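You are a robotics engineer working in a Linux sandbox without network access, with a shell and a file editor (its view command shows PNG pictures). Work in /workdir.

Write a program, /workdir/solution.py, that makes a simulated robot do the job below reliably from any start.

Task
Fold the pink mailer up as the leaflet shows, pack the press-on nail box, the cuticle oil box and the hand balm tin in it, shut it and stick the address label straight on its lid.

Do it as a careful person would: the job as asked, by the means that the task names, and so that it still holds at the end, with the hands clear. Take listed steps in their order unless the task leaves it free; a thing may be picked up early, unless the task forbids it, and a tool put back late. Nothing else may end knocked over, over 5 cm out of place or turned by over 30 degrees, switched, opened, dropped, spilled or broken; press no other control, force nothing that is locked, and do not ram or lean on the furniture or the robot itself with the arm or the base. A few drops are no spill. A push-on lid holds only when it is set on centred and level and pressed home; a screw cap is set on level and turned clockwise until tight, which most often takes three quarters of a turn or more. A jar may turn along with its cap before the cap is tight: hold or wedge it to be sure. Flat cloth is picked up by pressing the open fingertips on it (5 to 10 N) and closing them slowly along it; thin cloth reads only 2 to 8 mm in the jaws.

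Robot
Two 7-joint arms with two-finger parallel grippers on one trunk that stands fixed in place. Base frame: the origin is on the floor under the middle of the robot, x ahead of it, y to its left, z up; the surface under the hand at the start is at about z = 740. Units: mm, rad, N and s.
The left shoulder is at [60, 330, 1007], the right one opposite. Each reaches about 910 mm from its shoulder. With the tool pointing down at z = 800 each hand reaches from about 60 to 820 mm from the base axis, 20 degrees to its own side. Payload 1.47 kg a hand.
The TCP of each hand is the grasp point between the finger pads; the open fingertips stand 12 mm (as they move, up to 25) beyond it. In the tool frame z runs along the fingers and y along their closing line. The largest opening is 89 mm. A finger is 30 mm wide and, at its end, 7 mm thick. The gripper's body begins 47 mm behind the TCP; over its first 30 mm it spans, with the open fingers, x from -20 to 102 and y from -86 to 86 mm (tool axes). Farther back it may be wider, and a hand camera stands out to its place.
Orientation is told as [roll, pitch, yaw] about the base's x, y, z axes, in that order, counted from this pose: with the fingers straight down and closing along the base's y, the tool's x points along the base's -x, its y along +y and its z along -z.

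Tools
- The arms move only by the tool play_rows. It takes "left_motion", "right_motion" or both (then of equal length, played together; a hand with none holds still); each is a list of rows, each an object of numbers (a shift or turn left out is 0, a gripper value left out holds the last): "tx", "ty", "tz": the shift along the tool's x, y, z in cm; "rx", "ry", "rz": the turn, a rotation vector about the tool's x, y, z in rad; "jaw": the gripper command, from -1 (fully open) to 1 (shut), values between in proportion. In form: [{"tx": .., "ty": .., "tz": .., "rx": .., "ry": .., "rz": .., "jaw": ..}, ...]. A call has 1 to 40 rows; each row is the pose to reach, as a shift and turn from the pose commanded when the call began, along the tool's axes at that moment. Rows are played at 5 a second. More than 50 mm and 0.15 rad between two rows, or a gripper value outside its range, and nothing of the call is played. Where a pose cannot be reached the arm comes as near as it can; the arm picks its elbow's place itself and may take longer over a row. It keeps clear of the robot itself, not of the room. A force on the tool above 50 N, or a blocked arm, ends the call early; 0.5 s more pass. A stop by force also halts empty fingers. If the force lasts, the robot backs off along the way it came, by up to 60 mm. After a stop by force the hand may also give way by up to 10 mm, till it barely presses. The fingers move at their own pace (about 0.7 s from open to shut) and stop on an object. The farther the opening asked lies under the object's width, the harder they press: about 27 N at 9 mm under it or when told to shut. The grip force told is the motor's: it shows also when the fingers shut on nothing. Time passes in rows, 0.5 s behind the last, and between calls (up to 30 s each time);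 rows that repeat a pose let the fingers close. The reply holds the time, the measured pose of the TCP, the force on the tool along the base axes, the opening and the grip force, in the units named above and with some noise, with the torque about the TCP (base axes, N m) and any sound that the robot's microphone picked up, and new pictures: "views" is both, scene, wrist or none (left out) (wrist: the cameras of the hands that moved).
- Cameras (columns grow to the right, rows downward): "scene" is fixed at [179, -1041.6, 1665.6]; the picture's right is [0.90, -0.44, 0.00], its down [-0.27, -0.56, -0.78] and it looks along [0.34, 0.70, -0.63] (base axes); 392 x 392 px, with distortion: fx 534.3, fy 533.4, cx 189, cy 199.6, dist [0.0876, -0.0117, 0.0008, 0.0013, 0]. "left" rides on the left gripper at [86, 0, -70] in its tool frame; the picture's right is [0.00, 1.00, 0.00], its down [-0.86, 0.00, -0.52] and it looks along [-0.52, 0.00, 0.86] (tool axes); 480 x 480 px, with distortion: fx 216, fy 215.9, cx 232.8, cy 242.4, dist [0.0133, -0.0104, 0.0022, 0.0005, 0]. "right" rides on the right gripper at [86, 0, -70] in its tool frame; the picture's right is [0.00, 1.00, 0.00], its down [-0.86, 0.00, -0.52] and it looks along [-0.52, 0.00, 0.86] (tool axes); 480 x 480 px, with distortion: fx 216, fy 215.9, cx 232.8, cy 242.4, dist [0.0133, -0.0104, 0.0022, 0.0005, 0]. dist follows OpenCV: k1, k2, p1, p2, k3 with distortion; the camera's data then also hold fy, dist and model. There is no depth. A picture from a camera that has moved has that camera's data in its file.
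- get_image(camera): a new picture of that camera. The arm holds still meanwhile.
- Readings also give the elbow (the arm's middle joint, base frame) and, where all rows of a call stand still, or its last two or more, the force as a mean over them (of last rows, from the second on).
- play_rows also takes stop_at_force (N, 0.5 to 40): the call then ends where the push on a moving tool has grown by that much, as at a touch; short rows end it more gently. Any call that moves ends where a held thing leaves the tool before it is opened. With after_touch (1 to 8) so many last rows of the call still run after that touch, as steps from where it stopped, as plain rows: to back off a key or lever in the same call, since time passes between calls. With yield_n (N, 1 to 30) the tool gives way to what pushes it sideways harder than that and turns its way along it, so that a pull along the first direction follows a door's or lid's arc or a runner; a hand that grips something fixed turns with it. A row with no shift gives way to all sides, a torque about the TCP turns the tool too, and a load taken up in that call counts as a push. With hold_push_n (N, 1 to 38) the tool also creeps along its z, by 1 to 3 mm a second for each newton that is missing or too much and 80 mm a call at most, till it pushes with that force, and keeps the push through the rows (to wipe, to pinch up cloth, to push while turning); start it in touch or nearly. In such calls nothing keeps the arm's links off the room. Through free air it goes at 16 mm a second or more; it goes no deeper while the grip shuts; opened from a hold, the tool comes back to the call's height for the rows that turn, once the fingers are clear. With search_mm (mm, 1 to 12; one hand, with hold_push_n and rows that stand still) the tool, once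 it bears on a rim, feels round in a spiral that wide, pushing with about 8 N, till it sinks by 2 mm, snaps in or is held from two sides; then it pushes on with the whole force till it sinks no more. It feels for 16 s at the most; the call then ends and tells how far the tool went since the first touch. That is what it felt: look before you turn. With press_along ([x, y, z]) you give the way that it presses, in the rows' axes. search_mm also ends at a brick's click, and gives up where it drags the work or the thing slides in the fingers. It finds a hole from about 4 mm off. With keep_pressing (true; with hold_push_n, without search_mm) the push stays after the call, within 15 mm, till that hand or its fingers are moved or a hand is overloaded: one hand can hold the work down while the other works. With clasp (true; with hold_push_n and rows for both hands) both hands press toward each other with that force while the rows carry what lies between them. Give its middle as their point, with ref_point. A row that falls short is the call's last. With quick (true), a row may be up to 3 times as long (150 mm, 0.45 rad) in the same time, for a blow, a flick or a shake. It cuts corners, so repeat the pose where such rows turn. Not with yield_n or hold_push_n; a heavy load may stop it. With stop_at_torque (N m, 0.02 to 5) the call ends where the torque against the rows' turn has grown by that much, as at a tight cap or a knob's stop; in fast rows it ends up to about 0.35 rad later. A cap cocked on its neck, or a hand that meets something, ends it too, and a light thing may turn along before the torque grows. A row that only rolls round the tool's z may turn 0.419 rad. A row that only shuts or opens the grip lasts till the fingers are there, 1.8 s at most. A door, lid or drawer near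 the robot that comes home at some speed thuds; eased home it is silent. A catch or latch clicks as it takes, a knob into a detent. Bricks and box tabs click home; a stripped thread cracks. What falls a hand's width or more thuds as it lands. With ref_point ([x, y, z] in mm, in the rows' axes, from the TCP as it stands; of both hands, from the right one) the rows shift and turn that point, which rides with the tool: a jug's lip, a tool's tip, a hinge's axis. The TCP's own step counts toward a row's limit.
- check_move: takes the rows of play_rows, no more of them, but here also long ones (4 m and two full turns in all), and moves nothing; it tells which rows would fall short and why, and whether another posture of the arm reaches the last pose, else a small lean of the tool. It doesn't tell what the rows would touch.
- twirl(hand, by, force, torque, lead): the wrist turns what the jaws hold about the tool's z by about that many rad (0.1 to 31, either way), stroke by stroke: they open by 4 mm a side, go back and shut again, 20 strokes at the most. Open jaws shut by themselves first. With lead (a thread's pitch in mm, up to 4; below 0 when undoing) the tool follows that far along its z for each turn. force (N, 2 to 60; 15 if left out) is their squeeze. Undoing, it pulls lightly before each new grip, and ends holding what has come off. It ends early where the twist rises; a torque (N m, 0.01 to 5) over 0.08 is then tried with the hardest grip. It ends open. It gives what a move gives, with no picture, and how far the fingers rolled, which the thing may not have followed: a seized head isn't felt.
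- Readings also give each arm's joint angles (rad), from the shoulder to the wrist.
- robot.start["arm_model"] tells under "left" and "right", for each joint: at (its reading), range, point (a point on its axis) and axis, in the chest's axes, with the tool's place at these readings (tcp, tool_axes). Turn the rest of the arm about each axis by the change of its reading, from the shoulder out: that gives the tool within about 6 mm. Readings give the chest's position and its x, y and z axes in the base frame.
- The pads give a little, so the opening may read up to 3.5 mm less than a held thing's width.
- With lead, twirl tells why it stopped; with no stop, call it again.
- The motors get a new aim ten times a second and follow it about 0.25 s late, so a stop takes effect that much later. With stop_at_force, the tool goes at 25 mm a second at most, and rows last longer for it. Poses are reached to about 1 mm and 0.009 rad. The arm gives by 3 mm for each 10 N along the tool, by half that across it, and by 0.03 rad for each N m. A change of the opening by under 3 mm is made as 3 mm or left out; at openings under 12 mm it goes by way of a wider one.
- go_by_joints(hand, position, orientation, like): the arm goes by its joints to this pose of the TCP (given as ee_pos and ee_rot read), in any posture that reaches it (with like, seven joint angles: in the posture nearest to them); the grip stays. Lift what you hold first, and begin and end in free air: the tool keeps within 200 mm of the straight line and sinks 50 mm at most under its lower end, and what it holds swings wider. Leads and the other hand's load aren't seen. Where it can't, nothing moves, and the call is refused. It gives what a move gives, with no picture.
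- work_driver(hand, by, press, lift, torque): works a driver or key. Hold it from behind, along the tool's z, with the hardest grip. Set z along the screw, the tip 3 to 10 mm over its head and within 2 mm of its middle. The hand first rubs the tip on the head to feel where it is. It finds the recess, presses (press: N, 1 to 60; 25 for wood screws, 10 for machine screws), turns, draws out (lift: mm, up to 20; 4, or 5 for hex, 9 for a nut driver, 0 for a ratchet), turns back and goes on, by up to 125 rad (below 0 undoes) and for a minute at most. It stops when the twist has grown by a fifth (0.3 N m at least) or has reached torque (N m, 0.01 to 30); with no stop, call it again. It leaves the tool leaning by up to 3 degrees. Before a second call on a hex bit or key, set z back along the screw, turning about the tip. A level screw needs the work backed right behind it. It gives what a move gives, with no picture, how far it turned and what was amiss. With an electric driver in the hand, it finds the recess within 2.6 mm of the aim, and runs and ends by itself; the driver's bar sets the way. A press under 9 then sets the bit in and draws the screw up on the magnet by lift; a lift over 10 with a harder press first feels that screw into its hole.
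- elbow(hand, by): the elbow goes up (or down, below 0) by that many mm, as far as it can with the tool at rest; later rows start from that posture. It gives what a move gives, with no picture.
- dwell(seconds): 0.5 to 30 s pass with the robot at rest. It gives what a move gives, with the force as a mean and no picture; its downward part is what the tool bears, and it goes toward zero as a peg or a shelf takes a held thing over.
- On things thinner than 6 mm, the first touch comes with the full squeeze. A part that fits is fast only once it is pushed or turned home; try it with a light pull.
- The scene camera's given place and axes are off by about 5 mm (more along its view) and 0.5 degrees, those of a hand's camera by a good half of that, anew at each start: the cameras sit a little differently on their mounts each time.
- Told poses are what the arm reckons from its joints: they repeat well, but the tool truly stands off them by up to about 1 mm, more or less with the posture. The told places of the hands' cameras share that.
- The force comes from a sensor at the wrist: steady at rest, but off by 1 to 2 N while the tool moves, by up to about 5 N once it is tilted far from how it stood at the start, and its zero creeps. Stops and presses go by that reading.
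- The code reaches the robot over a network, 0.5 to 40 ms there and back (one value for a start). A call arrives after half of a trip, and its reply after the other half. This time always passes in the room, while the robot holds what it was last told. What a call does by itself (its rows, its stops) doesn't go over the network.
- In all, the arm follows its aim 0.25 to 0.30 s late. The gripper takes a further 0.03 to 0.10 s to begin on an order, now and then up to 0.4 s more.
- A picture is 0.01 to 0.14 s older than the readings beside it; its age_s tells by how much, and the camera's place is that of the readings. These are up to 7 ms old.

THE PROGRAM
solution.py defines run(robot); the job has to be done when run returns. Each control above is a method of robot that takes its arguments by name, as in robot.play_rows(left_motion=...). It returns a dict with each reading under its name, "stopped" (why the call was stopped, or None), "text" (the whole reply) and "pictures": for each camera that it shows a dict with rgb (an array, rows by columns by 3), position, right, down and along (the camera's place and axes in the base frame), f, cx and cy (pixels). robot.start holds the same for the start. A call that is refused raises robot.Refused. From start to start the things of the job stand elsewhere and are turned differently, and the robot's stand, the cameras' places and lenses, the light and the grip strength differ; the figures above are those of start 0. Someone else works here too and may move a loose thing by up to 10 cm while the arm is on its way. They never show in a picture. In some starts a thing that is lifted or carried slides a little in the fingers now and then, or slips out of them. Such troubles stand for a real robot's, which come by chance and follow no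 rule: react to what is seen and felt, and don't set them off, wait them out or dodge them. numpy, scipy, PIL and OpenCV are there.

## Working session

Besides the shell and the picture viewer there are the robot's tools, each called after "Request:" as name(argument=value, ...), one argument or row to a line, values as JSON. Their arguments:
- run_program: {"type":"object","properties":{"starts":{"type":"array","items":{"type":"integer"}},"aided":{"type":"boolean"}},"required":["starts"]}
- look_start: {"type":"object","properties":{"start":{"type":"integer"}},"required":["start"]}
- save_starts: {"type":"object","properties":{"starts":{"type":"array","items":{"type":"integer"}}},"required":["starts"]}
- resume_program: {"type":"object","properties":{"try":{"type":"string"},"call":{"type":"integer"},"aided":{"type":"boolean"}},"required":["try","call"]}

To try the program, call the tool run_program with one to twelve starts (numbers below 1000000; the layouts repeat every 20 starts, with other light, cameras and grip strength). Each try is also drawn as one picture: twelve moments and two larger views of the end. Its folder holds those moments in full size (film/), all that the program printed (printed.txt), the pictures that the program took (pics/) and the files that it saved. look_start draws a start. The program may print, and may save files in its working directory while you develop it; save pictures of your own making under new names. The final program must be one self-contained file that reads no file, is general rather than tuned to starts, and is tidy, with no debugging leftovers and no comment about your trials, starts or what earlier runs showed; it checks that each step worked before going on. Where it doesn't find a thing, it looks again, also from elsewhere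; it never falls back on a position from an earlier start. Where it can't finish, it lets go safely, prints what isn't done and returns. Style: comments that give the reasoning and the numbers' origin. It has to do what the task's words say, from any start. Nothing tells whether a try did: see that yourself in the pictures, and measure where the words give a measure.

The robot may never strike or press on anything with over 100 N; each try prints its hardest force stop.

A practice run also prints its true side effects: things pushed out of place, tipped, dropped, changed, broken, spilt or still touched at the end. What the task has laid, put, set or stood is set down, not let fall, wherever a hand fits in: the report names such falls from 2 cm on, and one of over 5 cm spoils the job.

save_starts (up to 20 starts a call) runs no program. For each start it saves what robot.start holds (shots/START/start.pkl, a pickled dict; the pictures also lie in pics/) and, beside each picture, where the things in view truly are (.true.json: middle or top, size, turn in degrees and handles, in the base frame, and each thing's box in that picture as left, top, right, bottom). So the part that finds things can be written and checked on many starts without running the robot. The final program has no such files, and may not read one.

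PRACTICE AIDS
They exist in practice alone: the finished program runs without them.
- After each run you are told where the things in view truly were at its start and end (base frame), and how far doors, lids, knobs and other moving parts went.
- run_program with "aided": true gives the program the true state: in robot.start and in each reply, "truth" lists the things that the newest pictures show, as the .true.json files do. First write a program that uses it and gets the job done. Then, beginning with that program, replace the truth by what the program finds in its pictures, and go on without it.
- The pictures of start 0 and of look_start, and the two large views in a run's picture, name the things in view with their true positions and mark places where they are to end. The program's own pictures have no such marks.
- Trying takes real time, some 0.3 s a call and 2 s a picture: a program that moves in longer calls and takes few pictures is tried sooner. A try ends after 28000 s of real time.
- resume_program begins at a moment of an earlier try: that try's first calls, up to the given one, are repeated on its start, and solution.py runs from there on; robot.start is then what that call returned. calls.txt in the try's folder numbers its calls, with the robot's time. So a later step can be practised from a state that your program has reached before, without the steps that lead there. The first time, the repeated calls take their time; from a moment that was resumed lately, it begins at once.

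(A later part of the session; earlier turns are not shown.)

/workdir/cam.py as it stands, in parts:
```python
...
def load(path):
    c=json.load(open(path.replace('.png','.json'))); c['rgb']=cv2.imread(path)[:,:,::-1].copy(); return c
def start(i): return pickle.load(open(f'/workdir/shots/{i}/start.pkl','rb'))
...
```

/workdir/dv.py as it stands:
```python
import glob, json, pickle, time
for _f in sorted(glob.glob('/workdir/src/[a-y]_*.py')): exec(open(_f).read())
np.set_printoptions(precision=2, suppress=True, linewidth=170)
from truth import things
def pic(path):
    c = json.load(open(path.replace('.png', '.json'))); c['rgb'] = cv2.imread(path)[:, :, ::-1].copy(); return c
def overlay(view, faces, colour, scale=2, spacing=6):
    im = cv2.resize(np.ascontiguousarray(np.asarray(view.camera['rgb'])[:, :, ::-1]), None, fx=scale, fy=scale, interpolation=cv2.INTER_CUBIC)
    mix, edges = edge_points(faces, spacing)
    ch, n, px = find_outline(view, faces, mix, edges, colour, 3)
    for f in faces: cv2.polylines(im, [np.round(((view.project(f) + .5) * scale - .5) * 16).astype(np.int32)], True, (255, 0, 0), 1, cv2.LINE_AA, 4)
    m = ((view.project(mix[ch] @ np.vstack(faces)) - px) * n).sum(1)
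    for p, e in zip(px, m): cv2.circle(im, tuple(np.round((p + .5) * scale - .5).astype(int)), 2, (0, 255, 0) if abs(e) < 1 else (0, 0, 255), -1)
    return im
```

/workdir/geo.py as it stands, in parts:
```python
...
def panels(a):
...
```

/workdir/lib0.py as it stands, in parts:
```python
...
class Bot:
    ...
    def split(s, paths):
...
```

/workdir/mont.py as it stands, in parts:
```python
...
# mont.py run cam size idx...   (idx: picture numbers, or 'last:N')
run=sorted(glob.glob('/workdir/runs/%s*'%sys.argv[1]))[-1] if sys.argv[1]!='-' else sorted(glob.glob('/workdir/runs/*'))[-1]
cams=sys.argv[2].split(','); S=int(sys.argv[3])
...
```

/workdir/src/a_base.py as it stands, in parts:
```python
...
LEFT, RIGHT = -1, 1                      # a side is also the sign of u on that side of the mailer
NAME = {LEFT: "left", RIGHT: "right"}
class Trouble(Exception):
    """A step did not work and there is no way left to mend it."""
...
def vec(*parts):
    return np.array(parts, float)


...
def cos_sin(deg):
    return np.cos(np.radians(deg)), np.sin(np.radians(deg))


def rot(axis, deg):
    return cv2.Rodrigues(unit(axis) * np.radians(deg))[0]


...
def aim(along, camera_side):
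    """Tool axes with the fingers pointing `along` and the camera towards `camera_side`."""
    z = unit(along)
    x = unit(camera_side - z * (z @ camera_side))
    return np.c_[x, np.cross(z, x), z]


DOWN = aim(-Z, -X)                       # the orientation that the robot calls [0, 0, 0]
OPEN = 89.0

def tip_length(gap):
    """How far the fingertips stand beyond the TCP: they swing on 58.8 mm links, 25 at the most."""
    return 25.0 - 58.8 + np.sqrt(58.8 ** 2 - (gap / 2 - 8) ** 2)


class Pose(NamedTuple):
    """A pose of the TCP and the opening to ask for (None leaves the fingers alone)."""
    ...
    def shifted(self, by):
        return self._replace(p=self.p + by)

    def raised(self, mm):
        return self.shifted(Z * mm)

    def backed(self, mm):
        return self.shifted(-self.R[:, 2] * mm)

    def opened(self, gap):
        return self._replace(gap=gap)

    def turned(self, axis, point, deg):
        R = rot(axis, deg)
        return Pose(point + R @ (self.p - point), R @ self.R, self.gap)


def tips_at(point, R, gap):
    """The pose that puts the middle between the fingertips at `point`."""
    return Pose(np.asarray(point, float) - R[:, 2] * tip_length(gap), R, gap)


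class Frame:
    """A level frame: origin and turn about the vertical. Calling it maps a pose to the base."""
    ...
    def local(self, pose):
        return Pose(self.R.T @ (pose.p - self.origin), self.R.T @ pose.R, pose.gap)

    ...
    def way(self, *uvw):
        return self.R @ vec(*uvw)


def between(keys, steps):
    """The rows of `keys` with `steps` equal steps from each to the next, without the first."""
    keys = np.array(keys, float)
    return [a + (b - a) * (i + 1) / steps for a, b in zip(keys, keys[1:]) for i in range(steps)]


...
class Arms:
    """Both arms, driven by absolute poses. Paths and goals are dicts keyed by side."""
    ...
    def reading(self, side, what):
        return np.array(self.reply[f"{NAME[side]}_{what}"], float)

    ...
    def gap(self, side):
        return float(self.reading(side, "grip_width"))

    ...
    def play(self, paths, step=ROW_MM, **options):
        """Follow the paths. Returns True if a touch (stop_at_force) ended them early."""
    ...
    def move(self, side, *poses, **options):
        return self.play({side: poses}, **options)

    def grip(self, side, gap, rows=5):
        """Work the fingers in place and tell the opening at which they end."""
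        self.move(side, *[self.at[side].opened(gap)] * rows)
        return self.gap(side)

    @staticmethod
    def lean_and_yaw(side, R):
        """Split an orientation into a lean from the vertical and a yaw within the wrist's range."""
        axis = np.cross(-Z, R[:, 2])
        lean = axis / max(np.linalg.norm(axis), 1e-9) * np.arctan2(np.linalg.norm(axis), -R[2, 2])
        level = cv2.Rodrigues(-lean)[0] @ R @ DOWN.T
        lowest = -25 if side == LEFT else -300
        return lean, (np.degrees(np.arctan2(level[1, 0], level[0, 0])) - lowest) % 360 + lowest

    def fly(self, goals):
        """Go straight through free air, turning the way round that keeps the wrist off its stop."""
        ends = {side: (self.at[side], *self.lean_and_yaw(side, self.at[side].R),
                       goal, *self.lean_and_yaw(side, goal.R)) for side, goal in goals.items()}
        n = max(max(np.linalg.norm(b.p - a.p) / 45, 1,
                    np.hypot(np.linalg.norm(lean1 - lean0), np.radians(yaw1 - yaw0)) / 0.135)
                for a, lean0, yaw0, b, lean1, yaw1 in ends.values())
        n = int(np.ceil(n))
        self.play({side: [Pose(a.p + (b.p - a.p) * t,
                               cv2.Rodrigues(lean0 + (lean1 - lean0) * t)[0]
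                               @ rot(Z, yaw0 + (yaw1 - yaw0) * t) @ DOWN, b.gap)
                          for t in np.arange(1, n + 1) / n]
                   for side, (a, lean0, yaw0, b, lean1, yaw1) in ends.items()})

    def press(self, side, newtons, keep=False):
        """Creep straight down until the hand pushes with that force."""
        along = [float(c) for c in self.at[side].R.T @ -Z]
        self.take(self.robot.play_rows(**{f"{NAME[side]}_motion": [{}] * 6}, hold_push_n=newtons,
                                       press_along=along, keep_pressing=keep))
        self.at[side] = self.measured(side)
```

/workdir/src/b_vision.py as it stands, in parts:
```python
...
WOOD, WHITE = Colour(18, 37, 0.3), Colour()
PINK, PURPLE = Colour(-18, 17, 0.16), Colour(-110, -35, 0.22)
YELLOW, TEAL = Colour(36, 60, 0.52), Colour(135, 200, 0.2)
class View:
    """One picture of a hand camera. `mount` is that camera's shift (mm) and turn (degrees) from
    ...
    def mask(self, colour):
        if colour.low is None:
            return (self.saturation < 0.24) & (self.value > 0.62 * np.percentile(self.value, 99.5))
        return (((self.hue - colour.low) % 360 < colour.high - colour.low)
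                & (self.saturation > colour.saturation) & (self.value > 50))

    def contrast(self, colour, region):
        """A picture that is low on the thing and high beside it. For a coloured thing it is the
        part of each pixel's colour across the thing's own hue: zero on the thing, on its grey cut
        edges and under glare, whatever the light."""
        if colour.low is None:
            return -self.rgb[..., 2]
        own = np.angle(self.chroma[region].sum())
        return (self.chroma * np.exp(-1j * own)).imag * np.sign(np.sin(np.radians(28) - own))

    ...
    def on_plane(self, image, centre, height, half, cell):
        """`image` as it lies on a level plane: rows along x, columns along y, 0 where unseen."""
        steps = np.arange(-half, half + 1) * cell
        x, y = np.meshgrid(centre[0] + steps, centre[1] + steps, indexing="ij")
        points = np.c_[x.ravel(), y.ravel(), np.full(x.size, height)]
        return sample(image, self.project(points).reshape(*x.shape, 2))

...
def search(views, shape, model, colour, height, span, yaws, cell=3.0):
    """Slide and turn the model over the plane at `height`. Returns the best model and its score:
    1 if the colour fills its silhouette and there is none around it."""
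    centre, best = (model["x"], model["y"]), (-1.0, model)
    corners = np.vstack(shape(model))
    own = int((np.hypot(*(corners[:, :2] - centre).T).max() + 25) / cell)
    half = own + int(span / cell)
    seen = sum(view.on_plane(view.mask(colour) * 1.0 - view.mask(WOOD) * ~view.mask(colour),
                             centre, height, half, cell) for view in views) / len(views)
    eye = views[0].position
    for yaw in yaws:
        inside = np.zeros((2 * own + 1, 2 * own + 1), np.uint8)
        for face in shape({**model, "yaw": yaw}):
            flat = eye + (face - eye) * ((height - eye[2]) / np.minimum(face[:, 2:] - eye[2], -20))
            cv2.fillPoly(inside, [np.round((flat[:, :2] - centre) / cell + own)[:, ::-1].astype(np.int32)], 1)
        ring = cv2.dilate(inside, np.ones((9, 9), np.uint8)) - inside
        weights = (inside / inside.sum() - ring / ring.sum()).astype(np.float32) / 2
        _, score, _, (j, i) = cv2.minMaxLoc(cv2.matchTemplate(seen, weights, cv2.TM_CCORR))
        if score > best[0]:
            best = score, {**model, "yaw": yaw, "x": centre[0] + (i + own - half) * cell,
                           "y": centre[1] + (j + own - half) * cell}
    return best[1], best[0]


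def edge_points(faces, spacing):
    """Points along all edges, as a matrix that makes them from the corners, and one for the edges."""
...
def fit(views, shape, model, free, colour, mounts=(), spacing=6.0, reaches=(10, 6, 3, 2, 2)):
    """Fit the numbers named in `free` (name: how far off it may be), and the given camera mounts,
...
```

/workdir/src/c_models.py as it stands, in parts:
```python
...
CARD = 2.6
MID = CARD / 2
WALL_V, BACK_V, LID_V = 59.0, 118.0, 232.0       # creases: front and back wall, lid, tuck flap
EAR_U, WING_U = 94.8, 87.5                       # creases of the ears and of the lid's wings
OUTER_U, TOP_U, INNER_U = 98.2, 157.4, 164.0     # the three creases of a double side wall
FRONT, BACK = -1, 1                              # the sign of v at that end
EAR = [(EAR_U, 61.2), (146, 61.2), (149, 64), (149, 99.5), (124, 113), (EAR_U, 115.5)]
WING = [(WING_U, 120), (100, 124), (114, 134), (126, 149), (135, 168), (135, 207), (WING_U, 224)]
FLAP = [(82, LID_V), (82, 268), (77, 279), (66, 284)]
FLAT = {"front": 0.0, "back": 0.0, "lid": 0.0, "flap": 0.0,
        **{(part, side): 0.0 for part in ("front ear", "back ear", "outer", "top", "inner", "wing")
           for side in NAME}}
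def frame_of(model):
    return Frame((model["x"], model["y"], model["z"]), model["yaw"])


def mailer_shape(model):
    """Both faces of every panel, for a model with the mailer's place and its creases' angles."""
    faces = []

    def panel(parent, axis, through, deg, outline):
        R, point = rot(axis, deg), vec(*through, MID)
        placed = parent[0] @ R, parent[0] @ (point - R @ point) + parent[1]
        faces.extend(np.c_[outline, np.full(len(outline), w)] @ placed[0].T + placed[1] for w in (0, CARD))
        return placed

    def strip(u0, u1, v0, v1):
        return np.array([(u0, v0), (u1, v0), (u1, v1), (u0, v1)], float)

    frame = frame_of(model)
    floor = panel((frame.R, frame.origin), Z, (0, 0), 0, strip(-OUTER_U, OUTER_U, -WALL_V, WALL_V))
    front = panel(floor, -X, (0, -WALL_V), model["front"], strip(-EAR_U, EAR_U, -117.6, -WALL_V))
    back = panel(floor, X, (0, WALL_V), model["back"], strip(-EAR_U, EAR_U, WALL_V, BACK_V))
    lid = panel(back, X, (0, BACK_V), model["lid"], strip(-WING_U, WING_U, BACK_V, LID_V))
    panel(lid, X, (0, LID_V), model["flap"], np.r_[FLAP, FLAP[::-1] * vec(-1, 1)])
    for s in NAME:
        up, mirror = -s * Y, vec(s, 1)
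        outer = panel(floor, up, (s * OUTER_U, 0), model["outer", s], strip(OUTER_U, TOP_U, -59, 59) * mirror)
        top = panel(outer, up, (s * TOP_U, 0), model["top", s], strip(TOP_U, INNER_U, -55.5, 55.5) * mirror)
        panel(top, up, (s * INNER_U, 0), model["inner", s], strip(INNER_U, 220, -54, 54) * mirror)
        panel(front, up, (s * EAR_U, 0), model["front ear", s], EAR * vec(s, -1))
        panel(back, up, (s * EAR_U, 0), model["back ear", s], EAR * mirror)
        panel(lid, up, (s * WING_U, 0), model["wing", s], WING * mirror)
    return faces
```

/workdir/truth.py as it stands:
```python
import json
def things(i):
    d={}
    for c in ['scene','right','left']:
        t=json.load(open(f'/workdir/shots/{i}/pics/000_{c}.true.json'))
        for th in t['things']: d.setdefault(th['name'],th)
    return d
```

```bash
cd /workdir; python3 - <<'E'
s=open('src/c_models.py').read()
s=s.replace('''WING = [(WING_U, 120), (100, 124), (114, 134), (126, 149), (135, 168), (135, 207), (WING_U, 224)]
FLAP = [(82, LID_V), (82, 268), (77, 279), (66, 284)]
''','''WING = [(WING_U, 120), (100, 124), (114, 134), (126, 149), (135.5, 168), (135.5, 207), (WING_U, 224)]
FLAP = [(82, LID_V), (82, 268), (77, 278), (66, 282.7)]
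INNER = [(INNER_U, 55.5), (219.7, 53), (219.7, 41), (222.3, 39), (222.3, 21), (219.7, 19)]
''')
s=s.replace("strip(-EAR_U, EAR_U, -117.6, -WALL_V))","strip(-EAR_U, EAR_U, -117.4, -WALL_V))")
s=s.replace('''        panel(top, up, (s * INNER_U, 0), model["inner", s], strip(INNER_U, 220, -54, 54) * mirror)
''','''        panel(top, up, (s * INNER_U, 0), model["inner", s], np.r_[INNER, INNER[::-1] * vec(1, -1)] * mirror)
''')
s+='''

class Block(NamedTuple):
    """A thing that is an upright prism of one colour; its long side is its u axis."""
    name: str
    colour: Colour
    length: float
    width: float
    height: float
    round: bool = False

    def outline(self):
        if self.round:
            return np.c_[cos_sin(np.arange(0, 360, 18))] * self.width / 2
        return vec((1, 1), (-1, 1), (-1, -1), (1, -1)) * (self.length / 2, self.width / 2)

    def shape(self, model):
        frame = frame_of(model)
        foot = self.outline() @ frame.R[:, :2].T + frame.origin
        top = foot + Z * self.height
        return [top] + [vec(foot[i - 1], foot[i], top[i], top[i - 1]) for i in range(len(foot))]


NAILS = Block("press-on nail box", PURPLE, 85, 52, 17)
OIL = Block("cuticle oil box", YELLOW, 80, 26, 20)
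TIN = Block("hand balm tin", TEAL, 50, 50, 18, round=True)
GOODS = NAILS, OIL, TIN
LABEL = Block("address label", WHITE, 96, 64, 0)
FEEDER = Block("label feeder", None, 120, 118, 75)
FEEDER_BEHIND = 51.0                             # from the label's middle to the feeder's
'''
open('src/c_models.py','w').write(s)

s=open('src/b_vision.py').read()
s=s.replace('''    seen = sum(view.on_plane(view.mask(colour) * 1.0 - view.mask(WOOD) * ~view.mask(colour),
                             centre, height, half, cell) for view in views) / len(views)
''','''    votes = np.array([view.on_plane(view.votes(colour), centre, height, half, cell) for view in views])
    seen = votes.sum(0) / np.maximum(np.abs(votes).sum(0), 1)
''')
s=s.replace('''    def contrast(self, colour, region):''','''    def votes(self, colour):
        """1 on the colour, -1 on the table, 0 on whatever may hide either."""
        return np.where(self.mask(colour), 1.0, -1.0 * self.mask(WOOD))

    def contrast(self, colour, region):''')
open('src/b_vision.py','w').write(s)
E
cat > /tmp/t1.py <<'E'
exec(open('/workdir/dv.py').read())
EJ=json.load(open('edges.json'))
def table_edge(views, x, y, z):
    half=100; cell=2.0
    best=[]
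    for view in views:
        wood=view.on_plane(view.mask(WOOD)*view.value,(x-170,y),z,half,cell)
        val=view.on_plane(view.value,(x-170,y),z,half,cell)
        rise=(wood[4:]-val[:-4])*(val[:-4]>0)
        prof=np.median(rise,axis=1)
        k=prof.argmax()
        d=np.maximum(np.median(val[k+1:k+5]-val[k:k+4],axis=1),0)
        best.append((round(x-170+(k+0.5+d@np.arange(4)/d.sum()-half)*cell,1),round(prof[k])))
    return best
ims=[]
for i in range(20):
    st=pickle.load(open(f'shots/{i}/start.pkl','rb')); T=things(i)
    views=[View(st['pictures'][h],np.zeros(6)) for h in ('right','left')]
    t0=time.time()
    m,sc=search(views,mailer_shape,{**FLAT,'x':540,'y':0,'z':740,'yaw':-90},PINK,740,300,range(-135,-44,4),cell=4)
    m,ag=fit(views,mailer_shape,m,{'x':10,'y':10,'yaw':5},PINK)
    t=T['pink mailer']; out='%2d M %.2f %4.0f %s'%(i,sc,ag,np.round([m['x']-t['centre'][0],m['y']-t['centre'][1],m['yaw']-t['yaw']]).astype(int))
    for g in GOODS+(LABEL,):
        z=815.3 if g is LABEL else 740
        c={'x':m['x']+50,'y':m['y']+(-320 if g is LABEL else 280),'z':z,'yaw':-90}
        a,sc=search(views,g.shape,c,g.colour,z+g.height,250,[0] if g.round else range(-180,0,10))
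        a,ag=fit(views,g.shape,a,{'x':10,'y':10,'yaw':10},g.colour,spacing=4)
        t=T[g.name]; out+=' | %.2f %3.0f %s'%(sc,ag,np.round([a['x']-t['centre'][0],a['y']-t['centre'][1],0 if g.round else (a['yaw']-t['yaw']+90)%180-90]).astype(int))
    print(out,EJ[str(i)],table_edge(views,m['x'],m['y'],740),'%.1f'%(time.time()-t0))
E
python3 /tmp/t1.py
```

```text
 0 M 0.92 1932 [-1 -3  0] | 0.72 240 [ 0 -4  0] | 0.74 166 [-1 -6 -2] | 0.64 282 [ 1 -5  0] | 0.70 468 [-3  2  0] 381 [(np.float64(382.8), 106), (np.float64(380.0), 84)] 0.6
 1 M 0.90 1413 [1 0 0] | 0.81 244 [-3 -1  0] | 0.85 246 [-1 -2  0] | 0.71 262 [-5 -2  0] | 0.52 408 [0 1 0] 425 [(np.float64(429.9), 54), (np.float64(432.9), 44)] 0.5
 2 M 0.86 1362 [-1 -2  0] | 0.74 356 [ 1 -3  0] | 0.82 340 [ 2 -2 -2] | 0.70 334 [ 0 -4  0] | 0.70 468 [-3 -1  0] 328 [(np.float64(329.4), 94), (np.float64(330.5), 73)] 0.8
 3 M 0.88 1083 [-2 -2 -1] | 0.73 372 [ 2 -2  0] | 0.67 256 [ 3 -2  0] | 0.69 236 [-4 -1  0] | 0.72 414 [-7 -1  0] 383 [(np.float64(374.3), 49), (np.float64(nan), 0)] 0.6
 4 M 0.87 1485 [-2 -1  0] | 0.76 304 [2 1 0] | 0.75 414 [2 2 0] | 0.72 300 [3 1 0] | 0.62 474 [-4  4  0] 377 [(np.float64(380.2), 63), (np.float64(379.3), 72)] 0.6
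 5 M 0.81  636 [ 4 -2 -1] | 0.67 296 [-3 -1  0] | 0.49 280 [-5  0 -1] | 0.53 256 [ 9 -5  0] | 0.67 210 [ 4 -7  0] 378 [(np.float64(385.2), 87), (np.float64(377.8), 53)] 0.6
 6 M 0.87 1353 [-3 -2  0] | 0.72 396 [-3 -5  0] | 0.80 266 [-3 -5 -3] | 0.66 380 [-7 -5  0] | 0.65 474 [-3  7  0] 380 [(np.float64(379.2), 82), (np.float64(375.2), 57)] 0.6
 7 M 0.90 1770 [-2  0  0] | 0.67 236 [-4  0 -1] | 0.77 360 [-4 -1  0] | 0.69 410 [-3 -2  0] | 0.68 474 [-2  2  0] 330 [(np.float64(330.3), 87), (np.float64(322.1), 72)] 0.6
 8 M 0.86 1047 [3 5 0] | 0.73 312 [3 4 0] | 0.82 356 [4 4 0] | 0.69 408 [3 4 0] | 0.65 216 [ 6 -8  1] 333 [(np.float64(328.8), 90), (np.float64(331.6), 49)] 0.6
 9 M 0.85 1461 [1 0 0] | 0.79 368 [-1  0  0] | 0.73 346 [-1 -2  2] | 0.68 270 [-3 -2  0] | 0.64 474 [1 0 0] 377 [(np.float64(379.9), 49), (np.float64(379.0), 53)] 0.5
10 M 0.91 1488 [-4 -2  0] | 0.62 240 [-4 -2  0] | 0.74 260 [-5 -3 -1] | 0.66 270 [-4 -4  0] | 0.64 462 [-2 -1  1] 429 [(np.float64(428.5), 84), (np.float64(423.3), 67)] 0.5
11 M 0.94 1413 [-3  0  0] | 0.76 326 [-1  5 -1] | 0.78 160 [-1  3 -2] | 0.73 418 [-3  2  0] | 0.65 468 [ 1 -1  1] 375 [(np.float64(375.3), 62), (np.float64(378.3), 52)] 0.6
12 M 0.87 1164 [-3  0  0] | 0.76 470 [-2  2  1] | 0.80 338 [-1  3  0] | 0.72 410 [-1  2  0] | 0.69 468 [-1  1  0] 327 [(np.float64(327.5), 141), (np.float64(325.9), 78)] 0.6
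13 M 0.86 1266 [-1  0  0] | 0.29   0 [138  44  69] | 0.30   0 [-107  -24   44] | 0.71 194 [-1  1  0] | 0.71 468 [0 2 0] 380 [(np.float64(379.8), 76), (np.float64(nan), 0)] 0.5
14 M 0.93 1590 [ 0 -2  0] | 0.68 358 [-2 -7  0] | 0.74 458 [ 0 -6  0] | 0.65 382 [ 0 -5  0] | 0.59 468 [2 1 0] 376 [(np.float64(383.4), 49), (np.float64(378.0), 51)] 0.6
15 M 0.88 1743 [-3  0  0] | 0.74 406 [-3 -3  0] | 0.79 428 [-4 -4  0] | 0.65 394 [-6 -5  0] | 0.71 480 [-2  2  0] 378 [(np.float64(378.5), 33), (np.float64(373.8), 31)] 0.7
16 M 0.89  984 [-1  2 -1] | 0.59 276 [1 0 0] | 0.64 142 [ 0 -2 -1] | 0.64 164 [-1  0  0] | 0.71 228 [ 3 -4 -1] 330 [(np.float64(329.9), 116), (np.float64(nan), 0)] 0.8
17 M 0.88 1176 [-1 -1  0] | 0.67 346 [-5 -1  0] | 0.67 204 [-3 -1  6] | 0.65 376 [ 2 -1  0] | 0.56 390 [0 0 0] 380 [(np.float64(381.3), 86), (np.float64(375.5), 79)] 0.7
18 M 0.93 1980 [ 1 -1  0] | 0.63 238 [-2 -2  0] | 0.71 340 [-2 -1  0] | 0.64 310 [3 0 0] | 0.69 480 [1 4 0] 334 [(np.float64(334.5), 84), (np.float64(330.6), 74)] 0.7
19 M 0.86 1245 [-4 -3  0] | 0.64 328 [-1  5  0] | 0.58 206 [-1 -4  0] | 0.67 312 [1 0 0] | 0.69 468 [-3  0  0] 327 [(np.float64(328.9), 68), (np.float64(nan), 0)] 0.7/tmp/t1.py:13: RuntimeWarning: invalid value encountered in scalar divide
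  best.append((round(x-170+(k+0.5+d@np.arange(4)/d.sum()-half)*cell,1),round(prof[k])))
```

```bash
cd /workdir; python3 - <<'E'
s=open('src/a_base.py').read()
a=s.index('    @staticmethod\n    def lean_and_yaw'); b=s.index('    def press(')
s=s[:a]+'''    @staticmethod
    def lean_and_yaw(R, near):
        """Split an orientation into a lean from the vertical and the yaw nearest to `near`."""
        axis = np.cross(-Z, R[:, 2])
        lean = axis / max(np.linalg.norm(axis), 1e-9) * np.arctan2(np.linalg.norm(axis), -R[2, 2])
        level = cv2.Rodrigues(-lean)[0] @ R @ DOWN.T
        return lean, near + (np.degrees(np.arctan2(level[1, 0], level[0, 0])) - near + 180) % 360 - 180

    def fly(self, goals):
        """Go straight through free air, turning the way round that keeps the wrist off its stop.
        The last joint is at its middle with the camera pointing away from the shoulder, which over
        the table is a yaw of about 150 degrees for the left hand and -150 for the right."""
        ends = {}
        for side, goal in goals.items():
            wrist = np.degrees(self.reading(side, "joint angles")[6])
            ends[side] = (self.at[side], *self.lean_and_yaw(self.at[side].R, -side * (150 + wrist)),
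                          goal, *self.lean_and_yaw(goal.R, -side * 150))
        n = max(max(np.linalg.norm(b.p - a.p) / 45, 1,
                    np.hypot(np.linalg.norm(lean1 - lean0), np.radians(yaw1 - yaw0)) / 0.135)
                for a, lean0, yaw0, b, lean1, yaw1 in ends.values())
        n = int(np.ceil(n))
        self.play({side: [Pose(a.p + (b.p - a.p) * t,
                               cv2.Rodrigues(lean0 + (lean1 - lean0) * t)[0]
                               @ rot(Z, yaw0 + (yaw1 - yaw0) * t) @ DOWN, b.gap)
                          for t in np.arange(1, n + 1) / n]
                   for side, (a, lean0, yaw0, b, lean1, yaw1) in ends.items()})

'''+s[b:]
s=s.replace('''def tip_length(gap):''','''def upright(side, yaw):
    """Fingers down, with the camera towards the robot (0), the other hand (90) or outwards (270)."""
    return rot(Z, -side * yaw) @ DOWN


def tip_length(gap):''')
open('src/a_base.py','w').write(s)
s=open('src/c_models.py').read()
s=s.replace('''        return [top] + [vec(foot[i - 1], foot[i], top[i], top[i - 1]) for i in range(len(foot))]''','''        sides = [vec(foot[i - 1], foot[i], top[i], top[i - 1]) for i in range(len(foot))]
        return [top] + (sides if self.height else [])''')
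open('src/c_models.py','w').write(s)
E
cat > src/d_bench.py <<'E'


# ---------------------------------------------------------------- the bench

class Bench:
    """What is known of the table and the things on it, and the looking that keeps it up to date."""

    def __init__(self, robot):
        self.robot, self.arms = robot, Arms(robot)
        self.mounts = {side: np.zeros(6) for side in NAME}
        # Until the blank has been seen: the middle of the room that both hands reach.
        self.mailer = {**FLAT, "x": 520.0, "y": 0.0, "z": 740.0, "yaw": -90.0}
        self.edge, self.things = None, {}

    @property
    def box(self):
        return frame_of(self.mailer)

    def look(self, *sides):
        return [View(self.robot.get_image(camera=NAME[side])["pictures"][NAME[side]], self.mounts[side])
                for side in sides]

    def survey(self):
        """Find the blank, the table's edge and the other things, and calibrate both cameras.
        Seen with the wrist turned four ways and from two heights, the blank's known outline tells
        each camera's error from the blank's own place and from the height of the table."""
        def coarsely(views):
            model, score = search(views, mailer_shape, self.mailer, PINK, self.mailer["z"], 320,
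                                  range(-150, -29, 4), cell=4)
            self.mailer = model if score > 0.6 else self.mailer

        coarsely([View(self.robot.start["pictures"][NAME[side]], self.mounts[side]) for side in NAME])
        for extra in (0, 50, 100):
            views, x, y = [], min(self.mailer["x"], 520), np.clip(self.mailer["y"], -120, 120)
            for yaw, height in ((35, 250), (110, 170), (190, 250), (270, 140)):
                z = self.mailer["z"] + height + extra
                self.arms.fly({s: Pose(vec(x, y - s * 175, z), upright(s, yaw), 0) for s in NAME})
                views += self.look(LEFT, RIGHT)
            coarsely(views)
            model, agreeing = fit(views, mailer_shape, self.mailer, dict(x=10, y=10, z=3, yaw=5), PINK,
                                  list(self.mounts.values()))
            if agreeing > 600:
                self.mailer, self.edge = model, table_edge(views, model)
                for block, u in ((LABEL, 320), *((good, -280) for good in GOODS)):
                    x, y, z = self.box.point(u, 50, FEEDER.height * (block is LABEL))
                    self.things[block] = dict(x=x, y=y, z=z, yaw=-90.0)
                    self.find(block, views, 300)
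                return
        raise Trouble("the flat mailer was not found")

    def find(self, block, views, span):
        """Look for a thing up to `span` from where it was last seen, and tell if it is there."""
        model = self.things[block]
        yaws = [0] if block.round else range(-180, 0, 10)
        model, score = search(views, block.shape, model, block.colour, model["z"] + block.height, span, yaws)
        model, agreeing = fit(views, block.shape, model, dict(x=10, y=10, yaw=10), block.colour, spacing=4)
        found = score > 0.42 and agreeing > 0.6 * block.length
        if found:
            self.things[block] = model
        return found

    def see_mailer(self, sides, angles=None):
        """Measure the mailer's place and the named creases (name: how far off it may be)."""
        views, free = self.look(*sides), {"x": 5, "y": 5, "yaw": 3, **(angles or {})}
        for attempt in range(3):
            model, agreeing = fit(views, mailer_shape, self.mailer, free, PINK)
            if min(likeness(view, mailer_shape(model)) for view in views) > 0.85 and agreeing > 150:
                self.mailer = model
                return views
            # It isn't where it was left: search around, and then once more with new pictures.
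            views = self.look(*sides) if attempt else views
            yaws = self.mailer["yaw"] + np.arange(-44, 45, 4)
            self.mailer, _ = search(views[:1], mailer_shape, self.mailer, PINK, self.mailer["z"], 130, yaws)
        raise Trouble("the mailer does not look as it should")

    def hover(self, side, yaw, gap=0):
        """Wait beside and above the mailer, where the camera can swing clear of its lid and of the
        other hand and has the mailer in view."""
        place = self.box.point(side * 235, -20, 200)
        _, now = self.arms.lean_and_yaw(self.arms.at[side].R, -side * 150)
        if abs(-side * now - yaw) > 90:
            self.arms.fly({side: Pose(place, upright(side, np.clip(-side * now, 35, 280)), gap)})
        self.arms.fly({side: Pose(place, upright(side, yaw), gap)})

    def roomiest(self, tall, low, xs, wish):
        """Where to put the mailer, square to the robot, so that the rectangles (u0, u1, v0, v1) of
        `tall` keep off the feeder and those of `low` off everything. A nudge does the goods no
        harm, so they count less; with room to spare, the place nearest to `wish` wins."""
        x, y = (a.ravel() for a in np.meshgrid(xs, np.arange(-220, 221, 5.0)))
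        cost = 0.003 * ((x - wish[0]) ** 2 + (y - wish[1]) ** 2)
        label = frame_of(self.things[LABEL])
        feeder = dict(zip("xyz", label.point(0, FEEDER_BEHIND, -FEEDER.height)), yaw=label.yaw)
        for block, model in {**self.things, FEEDER: feeder}.items():
            top = block.shape(model)[:1]
            points = edge_points(top, 5)[0] @ top[0]
            u, v = y[:, None] - points[:, 1], points[:, 0] - x[:, None]
            depth = np.max([np.min([u - u0, u1 - u, v - v0, v1 - v], 0).max(1)
                            for u0, u1, v0, v1 in (low if block in GOODS else tall + low)], 0)
            cost += (0.1 if block in GOODS else 1.0) * np.maximum(depth + 15, 0) ** 2
        return Frame((x[cost.argmin()], y[cost.argmin()], self.mailer["z"]), -90)

    def slide(self, side, goal):
        """Slide the mailer to `goal` with the hand that grips it, 1 mm up so that it doesn't bind."""
        pose = goal(self.box.local(self.arms.at[side]))
        self.arms.move(side, self.arms.at[side].raised(1), pose.raised(1), pose, step=20)
        self.mailer.update(x=goal.origin[0], y=goal.origin[1], yaw=goal.yaw)


def table_edge(views, blank):
    """The x of the table's front edge: where the dark floor turns to bright wood, before the blank."""
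    centre, half, cell, found = (blank["x"] - 170, blank["y"]), 100, 2.0, []
    for view in views:
        wood = view.on_plane(view.mask(WOOD) * view.value, centre, blank["z"], half, cell)
        value = view.on_plane(view.value, centre, blank["z"], half, cell)
        rise = np.median((wood[3:] - value[:-3]) * (value[:-3] > 0), axis=1)
        if rise.max() > 20:
            found.append(centre[0] + (rise.argmax() + 1.5 - half) * cell)
    if not found:
        raise Trouble("the table's edge was not found")
    return float(np.median(found))
E
cat >> src/b_vision.py <<'E'


def likeness(view, faces):
    """How well the pink in a picture and the mailer's silhouette agree: 1 at best."""
    silhouette, votes = view.silhouette(faces) > 0, view.votes(PINK)
    _, patches = cv2.connectedComponents((votes > 0).astype(np.uint8))
    pink = np.isin(patches, patches[silhouette & (votes > 0)])      # not the leaflet's drawings
    return (pink & silhouette).sum() / max((pink | silhouette & (votes < 0)).sum(), 1)
E
cat > src/e_fold.py <<'E'


# ---------------------------------------------------------------- folding the tray
# A crease that is bent and let go keeps only about 0.57 of (bend - 10 degrees), so every panel is
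# bent far past the angle at which it is to stay. All poses are worked out in the mailer's frame.

HELD_CARD = (1.5, 5.0)                           # the opening with one layer of card in the jaws
FLAPS = [(-223, 223, -60, 60)]                   # room that the side panels take while they lie flat
BLANK = FLAPS + [(-150, 150, -118, 118), (-136, 136, 118, 225), (-83, 83, 225, 283)]
# Corners of the shut fingers' end, from its middle: the pads, and the ribs on their backs.
FINGER_END = np.array([(i * x, j * y, z) for x, y, z in ((15, 6, 0), (8, 12.6, -7.5))
                       for i in (-1, 1) for j in (-1, 1)])


def holds(arms, side, limits=HELD_CARD):
    return limits[0] < arms.gap(side) < limits[1]


def against(point, normal, R):
    """Shut fingers that just touch the face of the card whose middle is at `point`."""
    return tips_at(point + normal * (MID + (-(FINGER_END @ R.T) @ normal).max()), R, 0)


def drag_to_edge(bench):
    """Flat card can't be picked off the table, so slide the blank until its front wall overhangs
    the edge by 30 mm. Fingertips that stand apart can turn it as well; it follows them by about
    nine tenths of a shift and three quarters of a turn, hence the surplus and the repeats."""
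    arms = bench.arms
    for attempt in range(7):
        goal = bench.roomiest([], BLANK, [bench.edge + 84], (0, bench.mailer["y"]))
        side = RIGHT if goal.origin[1] < 0 else LEFT
        box = bench.box
        shift, turn = goal.origin - box.origin, goal.yaw - box.yaw
        if attempt and abs(shift[0]) < 5 and abs(shift[1]) < 15 and abs(turn) < 4:
            return side
        touch = box(tips_at((0, 30, CARD + 3), aim(-Z, side * X), 70))
        bench.hover(-side, 270, OPEN)
        arms.fly({side: touch.raised(70)})
        bench.see_mailer([side, -side])
        if np.linalg.norm(bench.box.origin - box.origin) > 15:
            continue
        arms.move(side, touch)
        arms.press(side, 15)
        start = arms.at[side]
        end = start.turned(Z, box.origin, 1.2 * turn).shifted(1.07 * shift)
        # The shift leads the turn: first away from the leaflet and the feeder, then square.
        arms.move(side, start.shifted((end.p - start.p) * 0.6), end, step=8, hold_push_n=15)
        arms.move(side, arms.at[side].raised(20))
        arms.move(side, arms.at[side].raised(110))
        bench.see_mailer([side, -side])
    raise Trouble("the blank could not be slid to the table's edge")


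def wall_grip(side, wall=90, lean=90, gap=0, depth=26):
    """The front wall, raised by `wall`, with its edge on the lower pad `depth` behind the tip. The
    hand rises by `lean` and tilts 20 degrees to its own side, so that both hands fit on the wall."""
    c, s = cos_sin(wall)
    edge = vec(side * 40, -WALL_V - 58.5 * c, MID + 58.5 * s)
    c, s = cos_sin(lean)
    out, up = vec(0, -c, s), vec(0, s, c)
    R = aim(-(out + side * X * np.tan(np.radians(20))), side * X)
    return tips_at(edge - out * depth + up * max(0, gap / 2 - MID), R, gap)


def pin(bench, side, v):
    """Hold the card down with shut fingertips, leaning out of the other hand's way."""
    pose = bench.box(tips_at((side * 60, v, 12), aim((-0.4 * side, -0.35, -1), side * X), 0))
    bench.arms.fly({side: pose.raised(35)})
    bench.arms.move(side, pose)
    bench.arms.press(side, 20, keep=True)


def raise_front_wall(bench):
    """One hand pins the floor. The other hooks a finger under the overhanging wall and carries the
    edge up on it before it shuts: jaws that shut under the flat wall only shove the blank away."""
    arms = bench.arms
    for attempt in range(3):
        side = -drag_to_edge(bench)
        box = bench.box
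        pin(bench, -side, 20)
        under = box(wall_grip(side, 0, 60, OPEN, 18)).raised(-8)
        arms.fly({side: under.backed(35).raised(60)})
        arms.move(side, under.backed(35), under)
        arms.move(side, *[box(wall_grip(side, a, 60, OPEN, 18 + a / 8)) for a in range(0, 61, 5)])
        arms.move(side, *[box(wall_grip(side, 60, 60, gap)) for gap in (80, 70, 60, 50, 40, 30, 22, 15, 8, 0, 0, 0)])
        arms.move(side, *[box(wall_grip(side, a, a)) for a in range(65, 91, 5)])
        bench.hover(-side, 270)
        if holds(arms, side, (1.5, 8)):
            bench.holder, bench.mailer["front"] = side, 88.0
            bench.see_mailer([-side, side], {"front": 5})
            return
        arms.grip(side, 30)
        arms.move(side, arms.at[side].backed(70))
        bench.hover(side, 270)
        bench.see_mailer([side, -side], {"front": 40})
    raise Trouble("the front wall could not be gripped")


def crease_back_wall(bench):
    """The long lid hangs on the back wall and would give first, so the crease is made from the other
    side: the back wall is pinned and the floor swung over it by the front wall, to 145 degrees,
    where the ears meet the side panels. Set down again, the wall stands at about 65 degrees."""
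    arms, side = bench.arms, bench.holder
    grip = bench.box.local(arms.at[side])
    # Near enough for the hand to reach over, with the crease on the table and clear of the leaflet.
    x = np.clip(400, bench.edge - 40, bench.edge + 20)
    here = bench.roomiest([(-223, 223, 60, 165)], BLANK, [x], (x, bench.mailer["y"]))

    def swung(box, floor, wall, lift=0.0):
        return box(grip.turned(-X, vec(0, -WALL_V, MID), wall - 90)
                   .turned(-X, vec(0, WALL_V, MID), floor)).raised(lift)

    def wall(floor):
        return np.interp(floor, (0, 100, 145), (90, -10, -25))      # keeps the hand nearly upright

    bench.slide(side, here)
    pin(bench, -side, 90)
    arms.move(side, *[swung(here, a, wall(a)) for a in range(5, 101, 5)])
    away = arms.at[-side].backed(30)
    arms.move(-side, away, away.shifted(here.way(-side * 150, 0, 120)))
    arms.move(side, *[swung(here, a, wall(a), -1.5) for a in (*range(105, 146, 5), 145, 145)])
    there = bench.roomiest([(0, 290, -110, 90)], FLAPS, tray_xs(bench), (450, -40))
    arms.move(side, *[swung(here, a, wall(a), (145 - a) / 6) for a in range(140, 99, -5)],
              swung(there, 95, -10, 8),
              *[swung(there, a, max(-10, 90 - 1.25 * a), min(8, a / 10)) for a in range(90, -1, -5)])
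    if not holds(arms, side):
        raise Trouble("the front wall slipped out of the fingers")
    bench.mailer.update(x=there.origin[0], y=there.origin[1], back=65.0)
    bench.hover(-side, 270)
    bench.see_mailer([-side, side], {"back": 10, "lid": 4, "front": 4})


def tray_xs(bench):
    """From where the whole floor lies on the table to a little behind that."""
    return bench.edge + np.arange(65, 131, 5.0)


def hand_over(bench, side):
    """Let that hand hold the front wall, and free the other."""
    arms = bench.arms
    if bench.holder == side:
        return
    grip = bench.box(wall_grip(side))
    bench.hover(side, 270, 30)
    arms.fly({side: grip.backed(60).opened(30)})
    arms.move(side, grip.opened(30))
    arms.grip(side, 0)
    if not holds(arms, side):
        raise Trouble("the front wall could not be handed over")
    bench.holder = side
    let_go(bench, -side)


def let_go(bench, side):
    bench.arms.grip(side, 25, rows=4)
    bench.arms.move(side, bench.arms.at[side].backed(70))


def ear_push(side, end, wall, ear, lean, out=34, up=22, forward=0):
    """Shut fingers behind the ear of that wall, `out` from its crease and `up` along the wall."""
    c, s = cos_sin(wall)
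    along, inward = vec(0, end * c, s), vec(0, -end * s, c)
    c, s = cos_sin(ear)
    point = vec(side * EAR_U, end * WALL_V, MID) + along * up + (side * X * c + inward * s) * out
    R = aim(-Z - side * X * np.tan(np.radians(lean)) + Y * np.tan(np.radians(forward)), -Y)
    return against(point, side * X * s - inward * c, R)


def fold_ears(bench, side):
    """Sweep both ears of one side round to 170 degrees, which leaves them at about 85. The hand
    comes back the same way, so that it doesn't brush them open."""
    arms = bench.arms
    hand_over(bench, -side)
    if side == LEFT:
        # Room for the fingers that will get under the left panel, within that hand's easy reach.
        bench.slide(-side, bench.roomiest([], FLAPS + [(-255, 0, -40, 10)], tray_xs(bench), (450, -80)))
    else:
        bench.slide(-side, bench.roomiest([(0, 290, -110, 90)], FLAPS, tray_xs(bench), (450, -40)))
    bench.hover(side, 35)
    bench.see_mailer([side, -side], {"back": 5, "lid": 4, "front": 4})
    box, wall = bench.box, bench.mailer["back"]
    sweep = (*range(-10, 171, 12), 170, *range(150, 69, -20))

    def front(ear):
        return box(ear_push(side, FRONT, 90, ear, 15))

    def back(ear):
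        # The hand starts out sideways to get in under the wing, and ends leaning away from the lid.
        return box(ear_push(side, BACK, wall, ear, np.interp(ear, (45, 100), (40, 15)),
                            np.interp(ear, (0, 60), (42, 34)), np.interp(ear, (0, 60), (22, 18)),
                            np.interp(ear, (45, 100), (0, 10 + max(0, wall - 65)))))

    arms.fly({side: front(-20).raised(70)})
    arms.move(side, front(-20), *map(front, sweep), front(70).raised(60))
    beside = back(-15).shifted(box.way(side * 32, 0, 25))
    arms.move(side, beside.shifted(box.way(0, -60, 30)), beside, back(-15))
    arms.move(side, *map(back, sweep), back(70).shifted(box.way(side * 30, -30, 60)))
    bench.mailer.update({("front ear", side): 85.0, ("back ear", side): 85.0})
    bench.hover(side, 35)
    bench.see_mailer([side, -side], {"back": 5, "lid": 4, "front": 4, ("front ear", side): 8, ("back ear", side): 8})


def square_walls(bench):
    """A side panel only rolls over ears whose walls stand upright. The left fingertips press on
    the left ears' top edges and draw the back wall up by them; the right hand then takes the tips
    of both right ears in one grip, which holds both walls and the whole tray."""
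    arms, box = bench.arms, bench.box

    def over_ears(w):
        return box(tips_at((-96, 28, w), aim((0.15, 0.035, -1), -X), 60))

    def round_ears(u, w, gap):
        return box(tips_at((u, 0, w), aim((0, 0.12, -1), -Y), gap))

    bench.hover(LEFT, 270, 60)
    arms.fly({LEFT: over_ears(90)})
    arms.move(LEFT, over_ears(66))
    arms.press(LEFT, 5)
    arms.move(LEFT, arms.at[LEFT].shifted(box.way(0, -30, -6)), step=2.6, hold_push_n=6)
    arms.press(LEFT, 14, keep=True)
    let_go(bench, RIGHT)
    bench.hover(RIGHT, 35, 30)
    arms.fly({RIGHT: round_ears(97, 90, 30)})
    arms.move(RIGHT, round_ears(97, 9, 30))
    arms.move(RIGHT, *[round_ears(u, 9, 0) for u in np.linspace(97, EAR_U, 6)])
    if not holds(arms, RIGHT):
        raise Trouble("the right ears could not be gripped")
    arms.move(LEFT, arms.at[LEFT].shifted(box.way(-10, 0, 40)))
    bench.mailer.update({"back": 89.0, "front": 88.0, ("front ear", RIGHT): 90.0, ("back ear", RIGHT): 90.0})


# The fingertips' way round a side panel: u, w, the hand's lean and its opening. Shut fingers raise
# the panel; from the top on the outer finger backs the outer wall while the inner one draws the
# panel's far half over the ears and down.
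ROLL = [(206, 9.5, 45, 0), (182, 54, 45, 0), (144, 81, 45, 0), (114.6, 81, 52, 25), (94, 68.5, 52, 46),
        (81.7, 54, 35, 47), (80.4, 40.3, 20, 41), (84, 33, 10, 31), (85, 24, 4, 29), (86, 16, 0, 30)]


def roll_side(bench, side):
    """Roll a side panel over the ears until its tabs click into the floor, and keep hold of it."""
    arms = bench.arms
    bench.hover(side, 35)
    bench.see_mailer([side, -side], {"back": 3, "lid": 4, "front": 3})
    box, held = bench.box, arms.at[-side]

    def at(u, w, lean, gap):
        c, s = cos_sin(lean)
        return box(tips_at((side * u, -15, w), aim((-side * s, 0, -c), -Y), gap))

    # The other hand tips the tray by 5.5 degrees: the panel's end rises 30 mm, room for the fingers.
    tipped = held.turned(box.way(0, -side, 0), box.point(-side * OUTER_U, 0, 0), 5.5)
    arms.fly({side: at(262, 90, 45, 0)})
    arms.play({side: [at(262, 60, 45, 0), at(226, 9.5, 45, 0), at(*ROLL[0]), at(*ROLL[0])],
               -side: [tipped, tipped, tipped, held]})
    arms.heard = ""
    arms.move(side, *[at(*key) for key in between(ROLL, 4)])
    # A pinch bends the inner wall home; the tabs drop into their slots as the jaws ease off.
    for u in (EAR_U - 5, *[EAR_U] * 4):
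        arms.move(side, *[at(u, 14, 0, 0)] * 8)
        if "click" in arms.heard and holds(arms, side, (7, 12)):
            bench.mailer.update({("outer", side): 90.0, ("top", side): 81.0, ("inner", side): 99.0,
                                 ("front ear", side): 90.0, ("back ear", side): 90.0})
            arms.grip(-side, 30, rows=4)
            arms.move(-side, arms.at[-side].raised(85))
            return
        arms.move(side, *[at(u, 14, 0, 36)] * 4)
    raise Trouble(f"the {NAME[side]} wall did not lock")


def fold_right_ears(bench):
    fold_ears(bench, RIGHT)


def fold_left_ears(bench):
    fold_ears(bench, LEFT)


def roll_left_side(bench):
    square_walls(bench)
    roll_side(bench, LEFT)


def roll_right_side(bench):
    # The right hand works from far out, so it needs room beside or before the feeder.
    bench.slide(LEFT, bench.roomiest([(0, 370, -130, 45)], [(-100, 255, -60, 60)], tray_xs(bench), (450, 40)))
    roll_side(bench, RIGHT)
E
cat > src/y_main.py <<'E'


# ---------------------------------------------------------------- the job

STEPS = [("find the things", Bench.survey),
         ("raise the front wall", raise_front_wall),
         ("raise the back wall", crease_back_wall),
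         ("fold the right ears in", fold_right_ears),
         ("fold the left ears in", fold_left_ears),
         ("roll the left side wall", roll_left_side),
         ("roll the right side wall", roll_right_side)]


def run(robot):
    bench = Bench(robot)
    for number, (_, step) in enumerate(STEPS):
        try:
            step(bench)
        except (Trouble, robot.Refused) as trouble:
            print(f"Stopped: {trouble}. Not done: {', '.join(name for name, _ in STEPS[number:])}.")
            break
E
cat > src/z_dev.py <<'E'


# ---- development only
import pickle, time, traceback
np.set_printoptions(precision=1, suppress=True, linewidth=170)
def log(*a):
    DEV.f.write(' '.join(map(str, a)) + '\n'); DEV.f.flush()
def short_angles(truth):
    return ' '.join('%s=%.0f' % (''.join(w[0] for w in t['name'].split()[2:]).upper(), t['now']) for n, t in sorted(truth.items()) if 'now' in t and abs(t['now']) > 1.5)
class Logged:
    def __init__(s, r):
        s.r = r; s.start = r.start; s.Refused = r.Refused; s.n = 0; s.pics = 0; s.truth = {t['name']: t for t in r.start.get('truth', [])}; s.fresh = {}; s.f = open('log.txt', 'w')
    def __getattr__(s, name):
        def call(**kw):
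            out = getattr(s.r, name)(**kw); s.n += 1
            s.fresh = {t['name']: t for t in out.get('truth', [])}; s.truth.update(s.fresh)
            notes = [l[:230] for l in out['text'].split('\n') if not l.startswith(('time', 'left_', 'right_', 'chest', 'left joints allow', 'right joints allow', 'stops so far', 'taken'))]
            where = '/'.join('%s:%d' % (f.name, f.lineno) for f in traceback.extract_stack()[:-1] if f.filename == traceback.extract_stack()[-1].filename and f.name not in ('run', 'play', 'move', 'call', 'w', '<listcomp>'))
            if name == 'get_image':
                s.pics += 1; s.f.write('#%d picture %s\n' % (s.n, kw['camera'])); return out
            s.f.write('#%d %s t=%s %s %s %s %s\n' % (s.n, where, out.get('time'), name.replace('play_rows', ''), ''.join('%s%d' % (k[0], len(v)) for k, v in kw.items() if k.endswith('motion')), ' '.join('%s=%s' % (k, v) for k, v in kw.items() if not k.endswith('motion') and k != 'press_along'), ('!! ' + ' | '.join(notes)) if notes else ''))
            if 'left_ee_pos' in out:
                s.f.write('     ' + ''.join(' %s %s F%s w%.1f q%s' % (h[0], np.array(out[h + '_ee_pos']).round().astype(int), np.array(out[h + '_force']).round().astype(int), out[h + '_grip_width'], np.degrees(out[h + '_joint angles']).round().astype(int)) for h in ('left', 'right')) + '\n')
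            m = s.fresh.get('pink mailer')
            if s.fresh: s.f.write('      T %s %s\n' % (m and '(%d %d %d %d %d)' % (*m['centre'], m['yaw'], m['tilt']), short_angles(s.fresh)))
            s.f.flush()
            return out
        return call
_fit = fit
def fit(views, shape, model, free, colour, *a, **k):
    m, ag = _fit(views, shape, model, free, colour, *a, **k)
    name = 'pink mailer' if shape is mailer_shape else getattr(getattr(shape, '__self__', None), 'name', 'other'); t = DEV.truth.get(name)
    err = t and np.array([m['x'] - t['centre'][0], m['y'] - t['centre'][1], (m['yaw'] - t['yaw'] + 90) % 180 - 90])
    log('FIT', name, 'agree %.0f' % ag, 'like', [round(float(likeness(v, shape(m))), 2) for v in views] if shape is mailer_shape else '', ' '.join('%s=%.1f' % (k if isinstance(k, str) else k[0] + '%+d' % k[1], m[k]) for k in free), 'ERR', err, short_angles(DEV.truth) if shape is mailer_shape else '')
    DEV.fits.append((DEV.n, name, m, [v.mount.copy() for v in views])) if hasattr(DEV, 'fits') else None
    return m, ag
_room = Bench.roomiest
def w(self, *a):
    F = _room(self, *a); log('ROOM', F.origin); return F
Bench.roomiest = w
RESUME = None
#RESUME
def run(robot):
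    global DEV
    DEV = Logged(robot); DEV.__dict__['fits'] = []; bench = Bench(DEV); first = 0; states = {}
    if RESUME:
        first, DEV.n, st, at = pickle.loads(RESUME); bench.__dict__.update(st)
        bench.things = {b: st['things'][b.name] for b in GOODS + (LABEL,) if b.name in st['things']}
        bench.arms.at = {s: Pose(*at[s]) for s in NAME}
    try:
        for number, (name, step) in list(enumerate(STEPS))[first:LAST]:
            st = {k: v for k, v in bench.__dict__.items() if k not in ('robot', 'arms')}; st['things'] = {b.name: m for b, m in bench.things.items()}
            states[number] = pickle.dumps((number, DEV.n, st, {s: tuple(p) for s, p in bench.arms.at.items()})); pickle.dump(states, open('states.pkl', 'wb'))
            log('==== STEP', number, name, 'call', DEV.n)
            step(bench)
            if number == 0: log('MOUNTS', bench.mounts, 'edge', bench.edge)
        print('DONE')
    except (Trouble, robot.Refused) as e:
        print('TROUBLE in', number, name, 'call', DEV.n, e); log('TROUBLE', e); bench.look(LEFT, RIGHT)
    finally:
        pickle.dump(DEV.fits, open('fits.pkl', 'wb'))
LAST = None
E
cat > mk.py <<'E'
import sys,glob,pickle
# mk.py [final] | [last=N] [try step]
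a=sys.argv[1:]
parts=sorted(glob.glob('/workdir/src/[a-y]_*.py')); s=''.join(open(f).read() for f in parts)
if a[:1]!=['final']:
    d=open('/workdir/src/z_dev.py').read()
    for x in [x for x in a if x.startswith('last=')]: d=d.replace('LAST = None','LAST = '+x[5:]); a.remove(x)
    if a:
        run=sorted(glob.glob('/workdir/runs/%s*'%a[0]))[-1]; st=pickle.load(open(run+'/states.pkl','rb'))[int(a[1])]
        d=d.replace('#RESUME','RESUME = %r'%st); print(run,'call',pickle.loads(st)[1])
    s+=d
open('/workdir/solution.py','w').write(s); compile(s,'s','exec')
E
python3 mk.py
```

```text
(no output)
```

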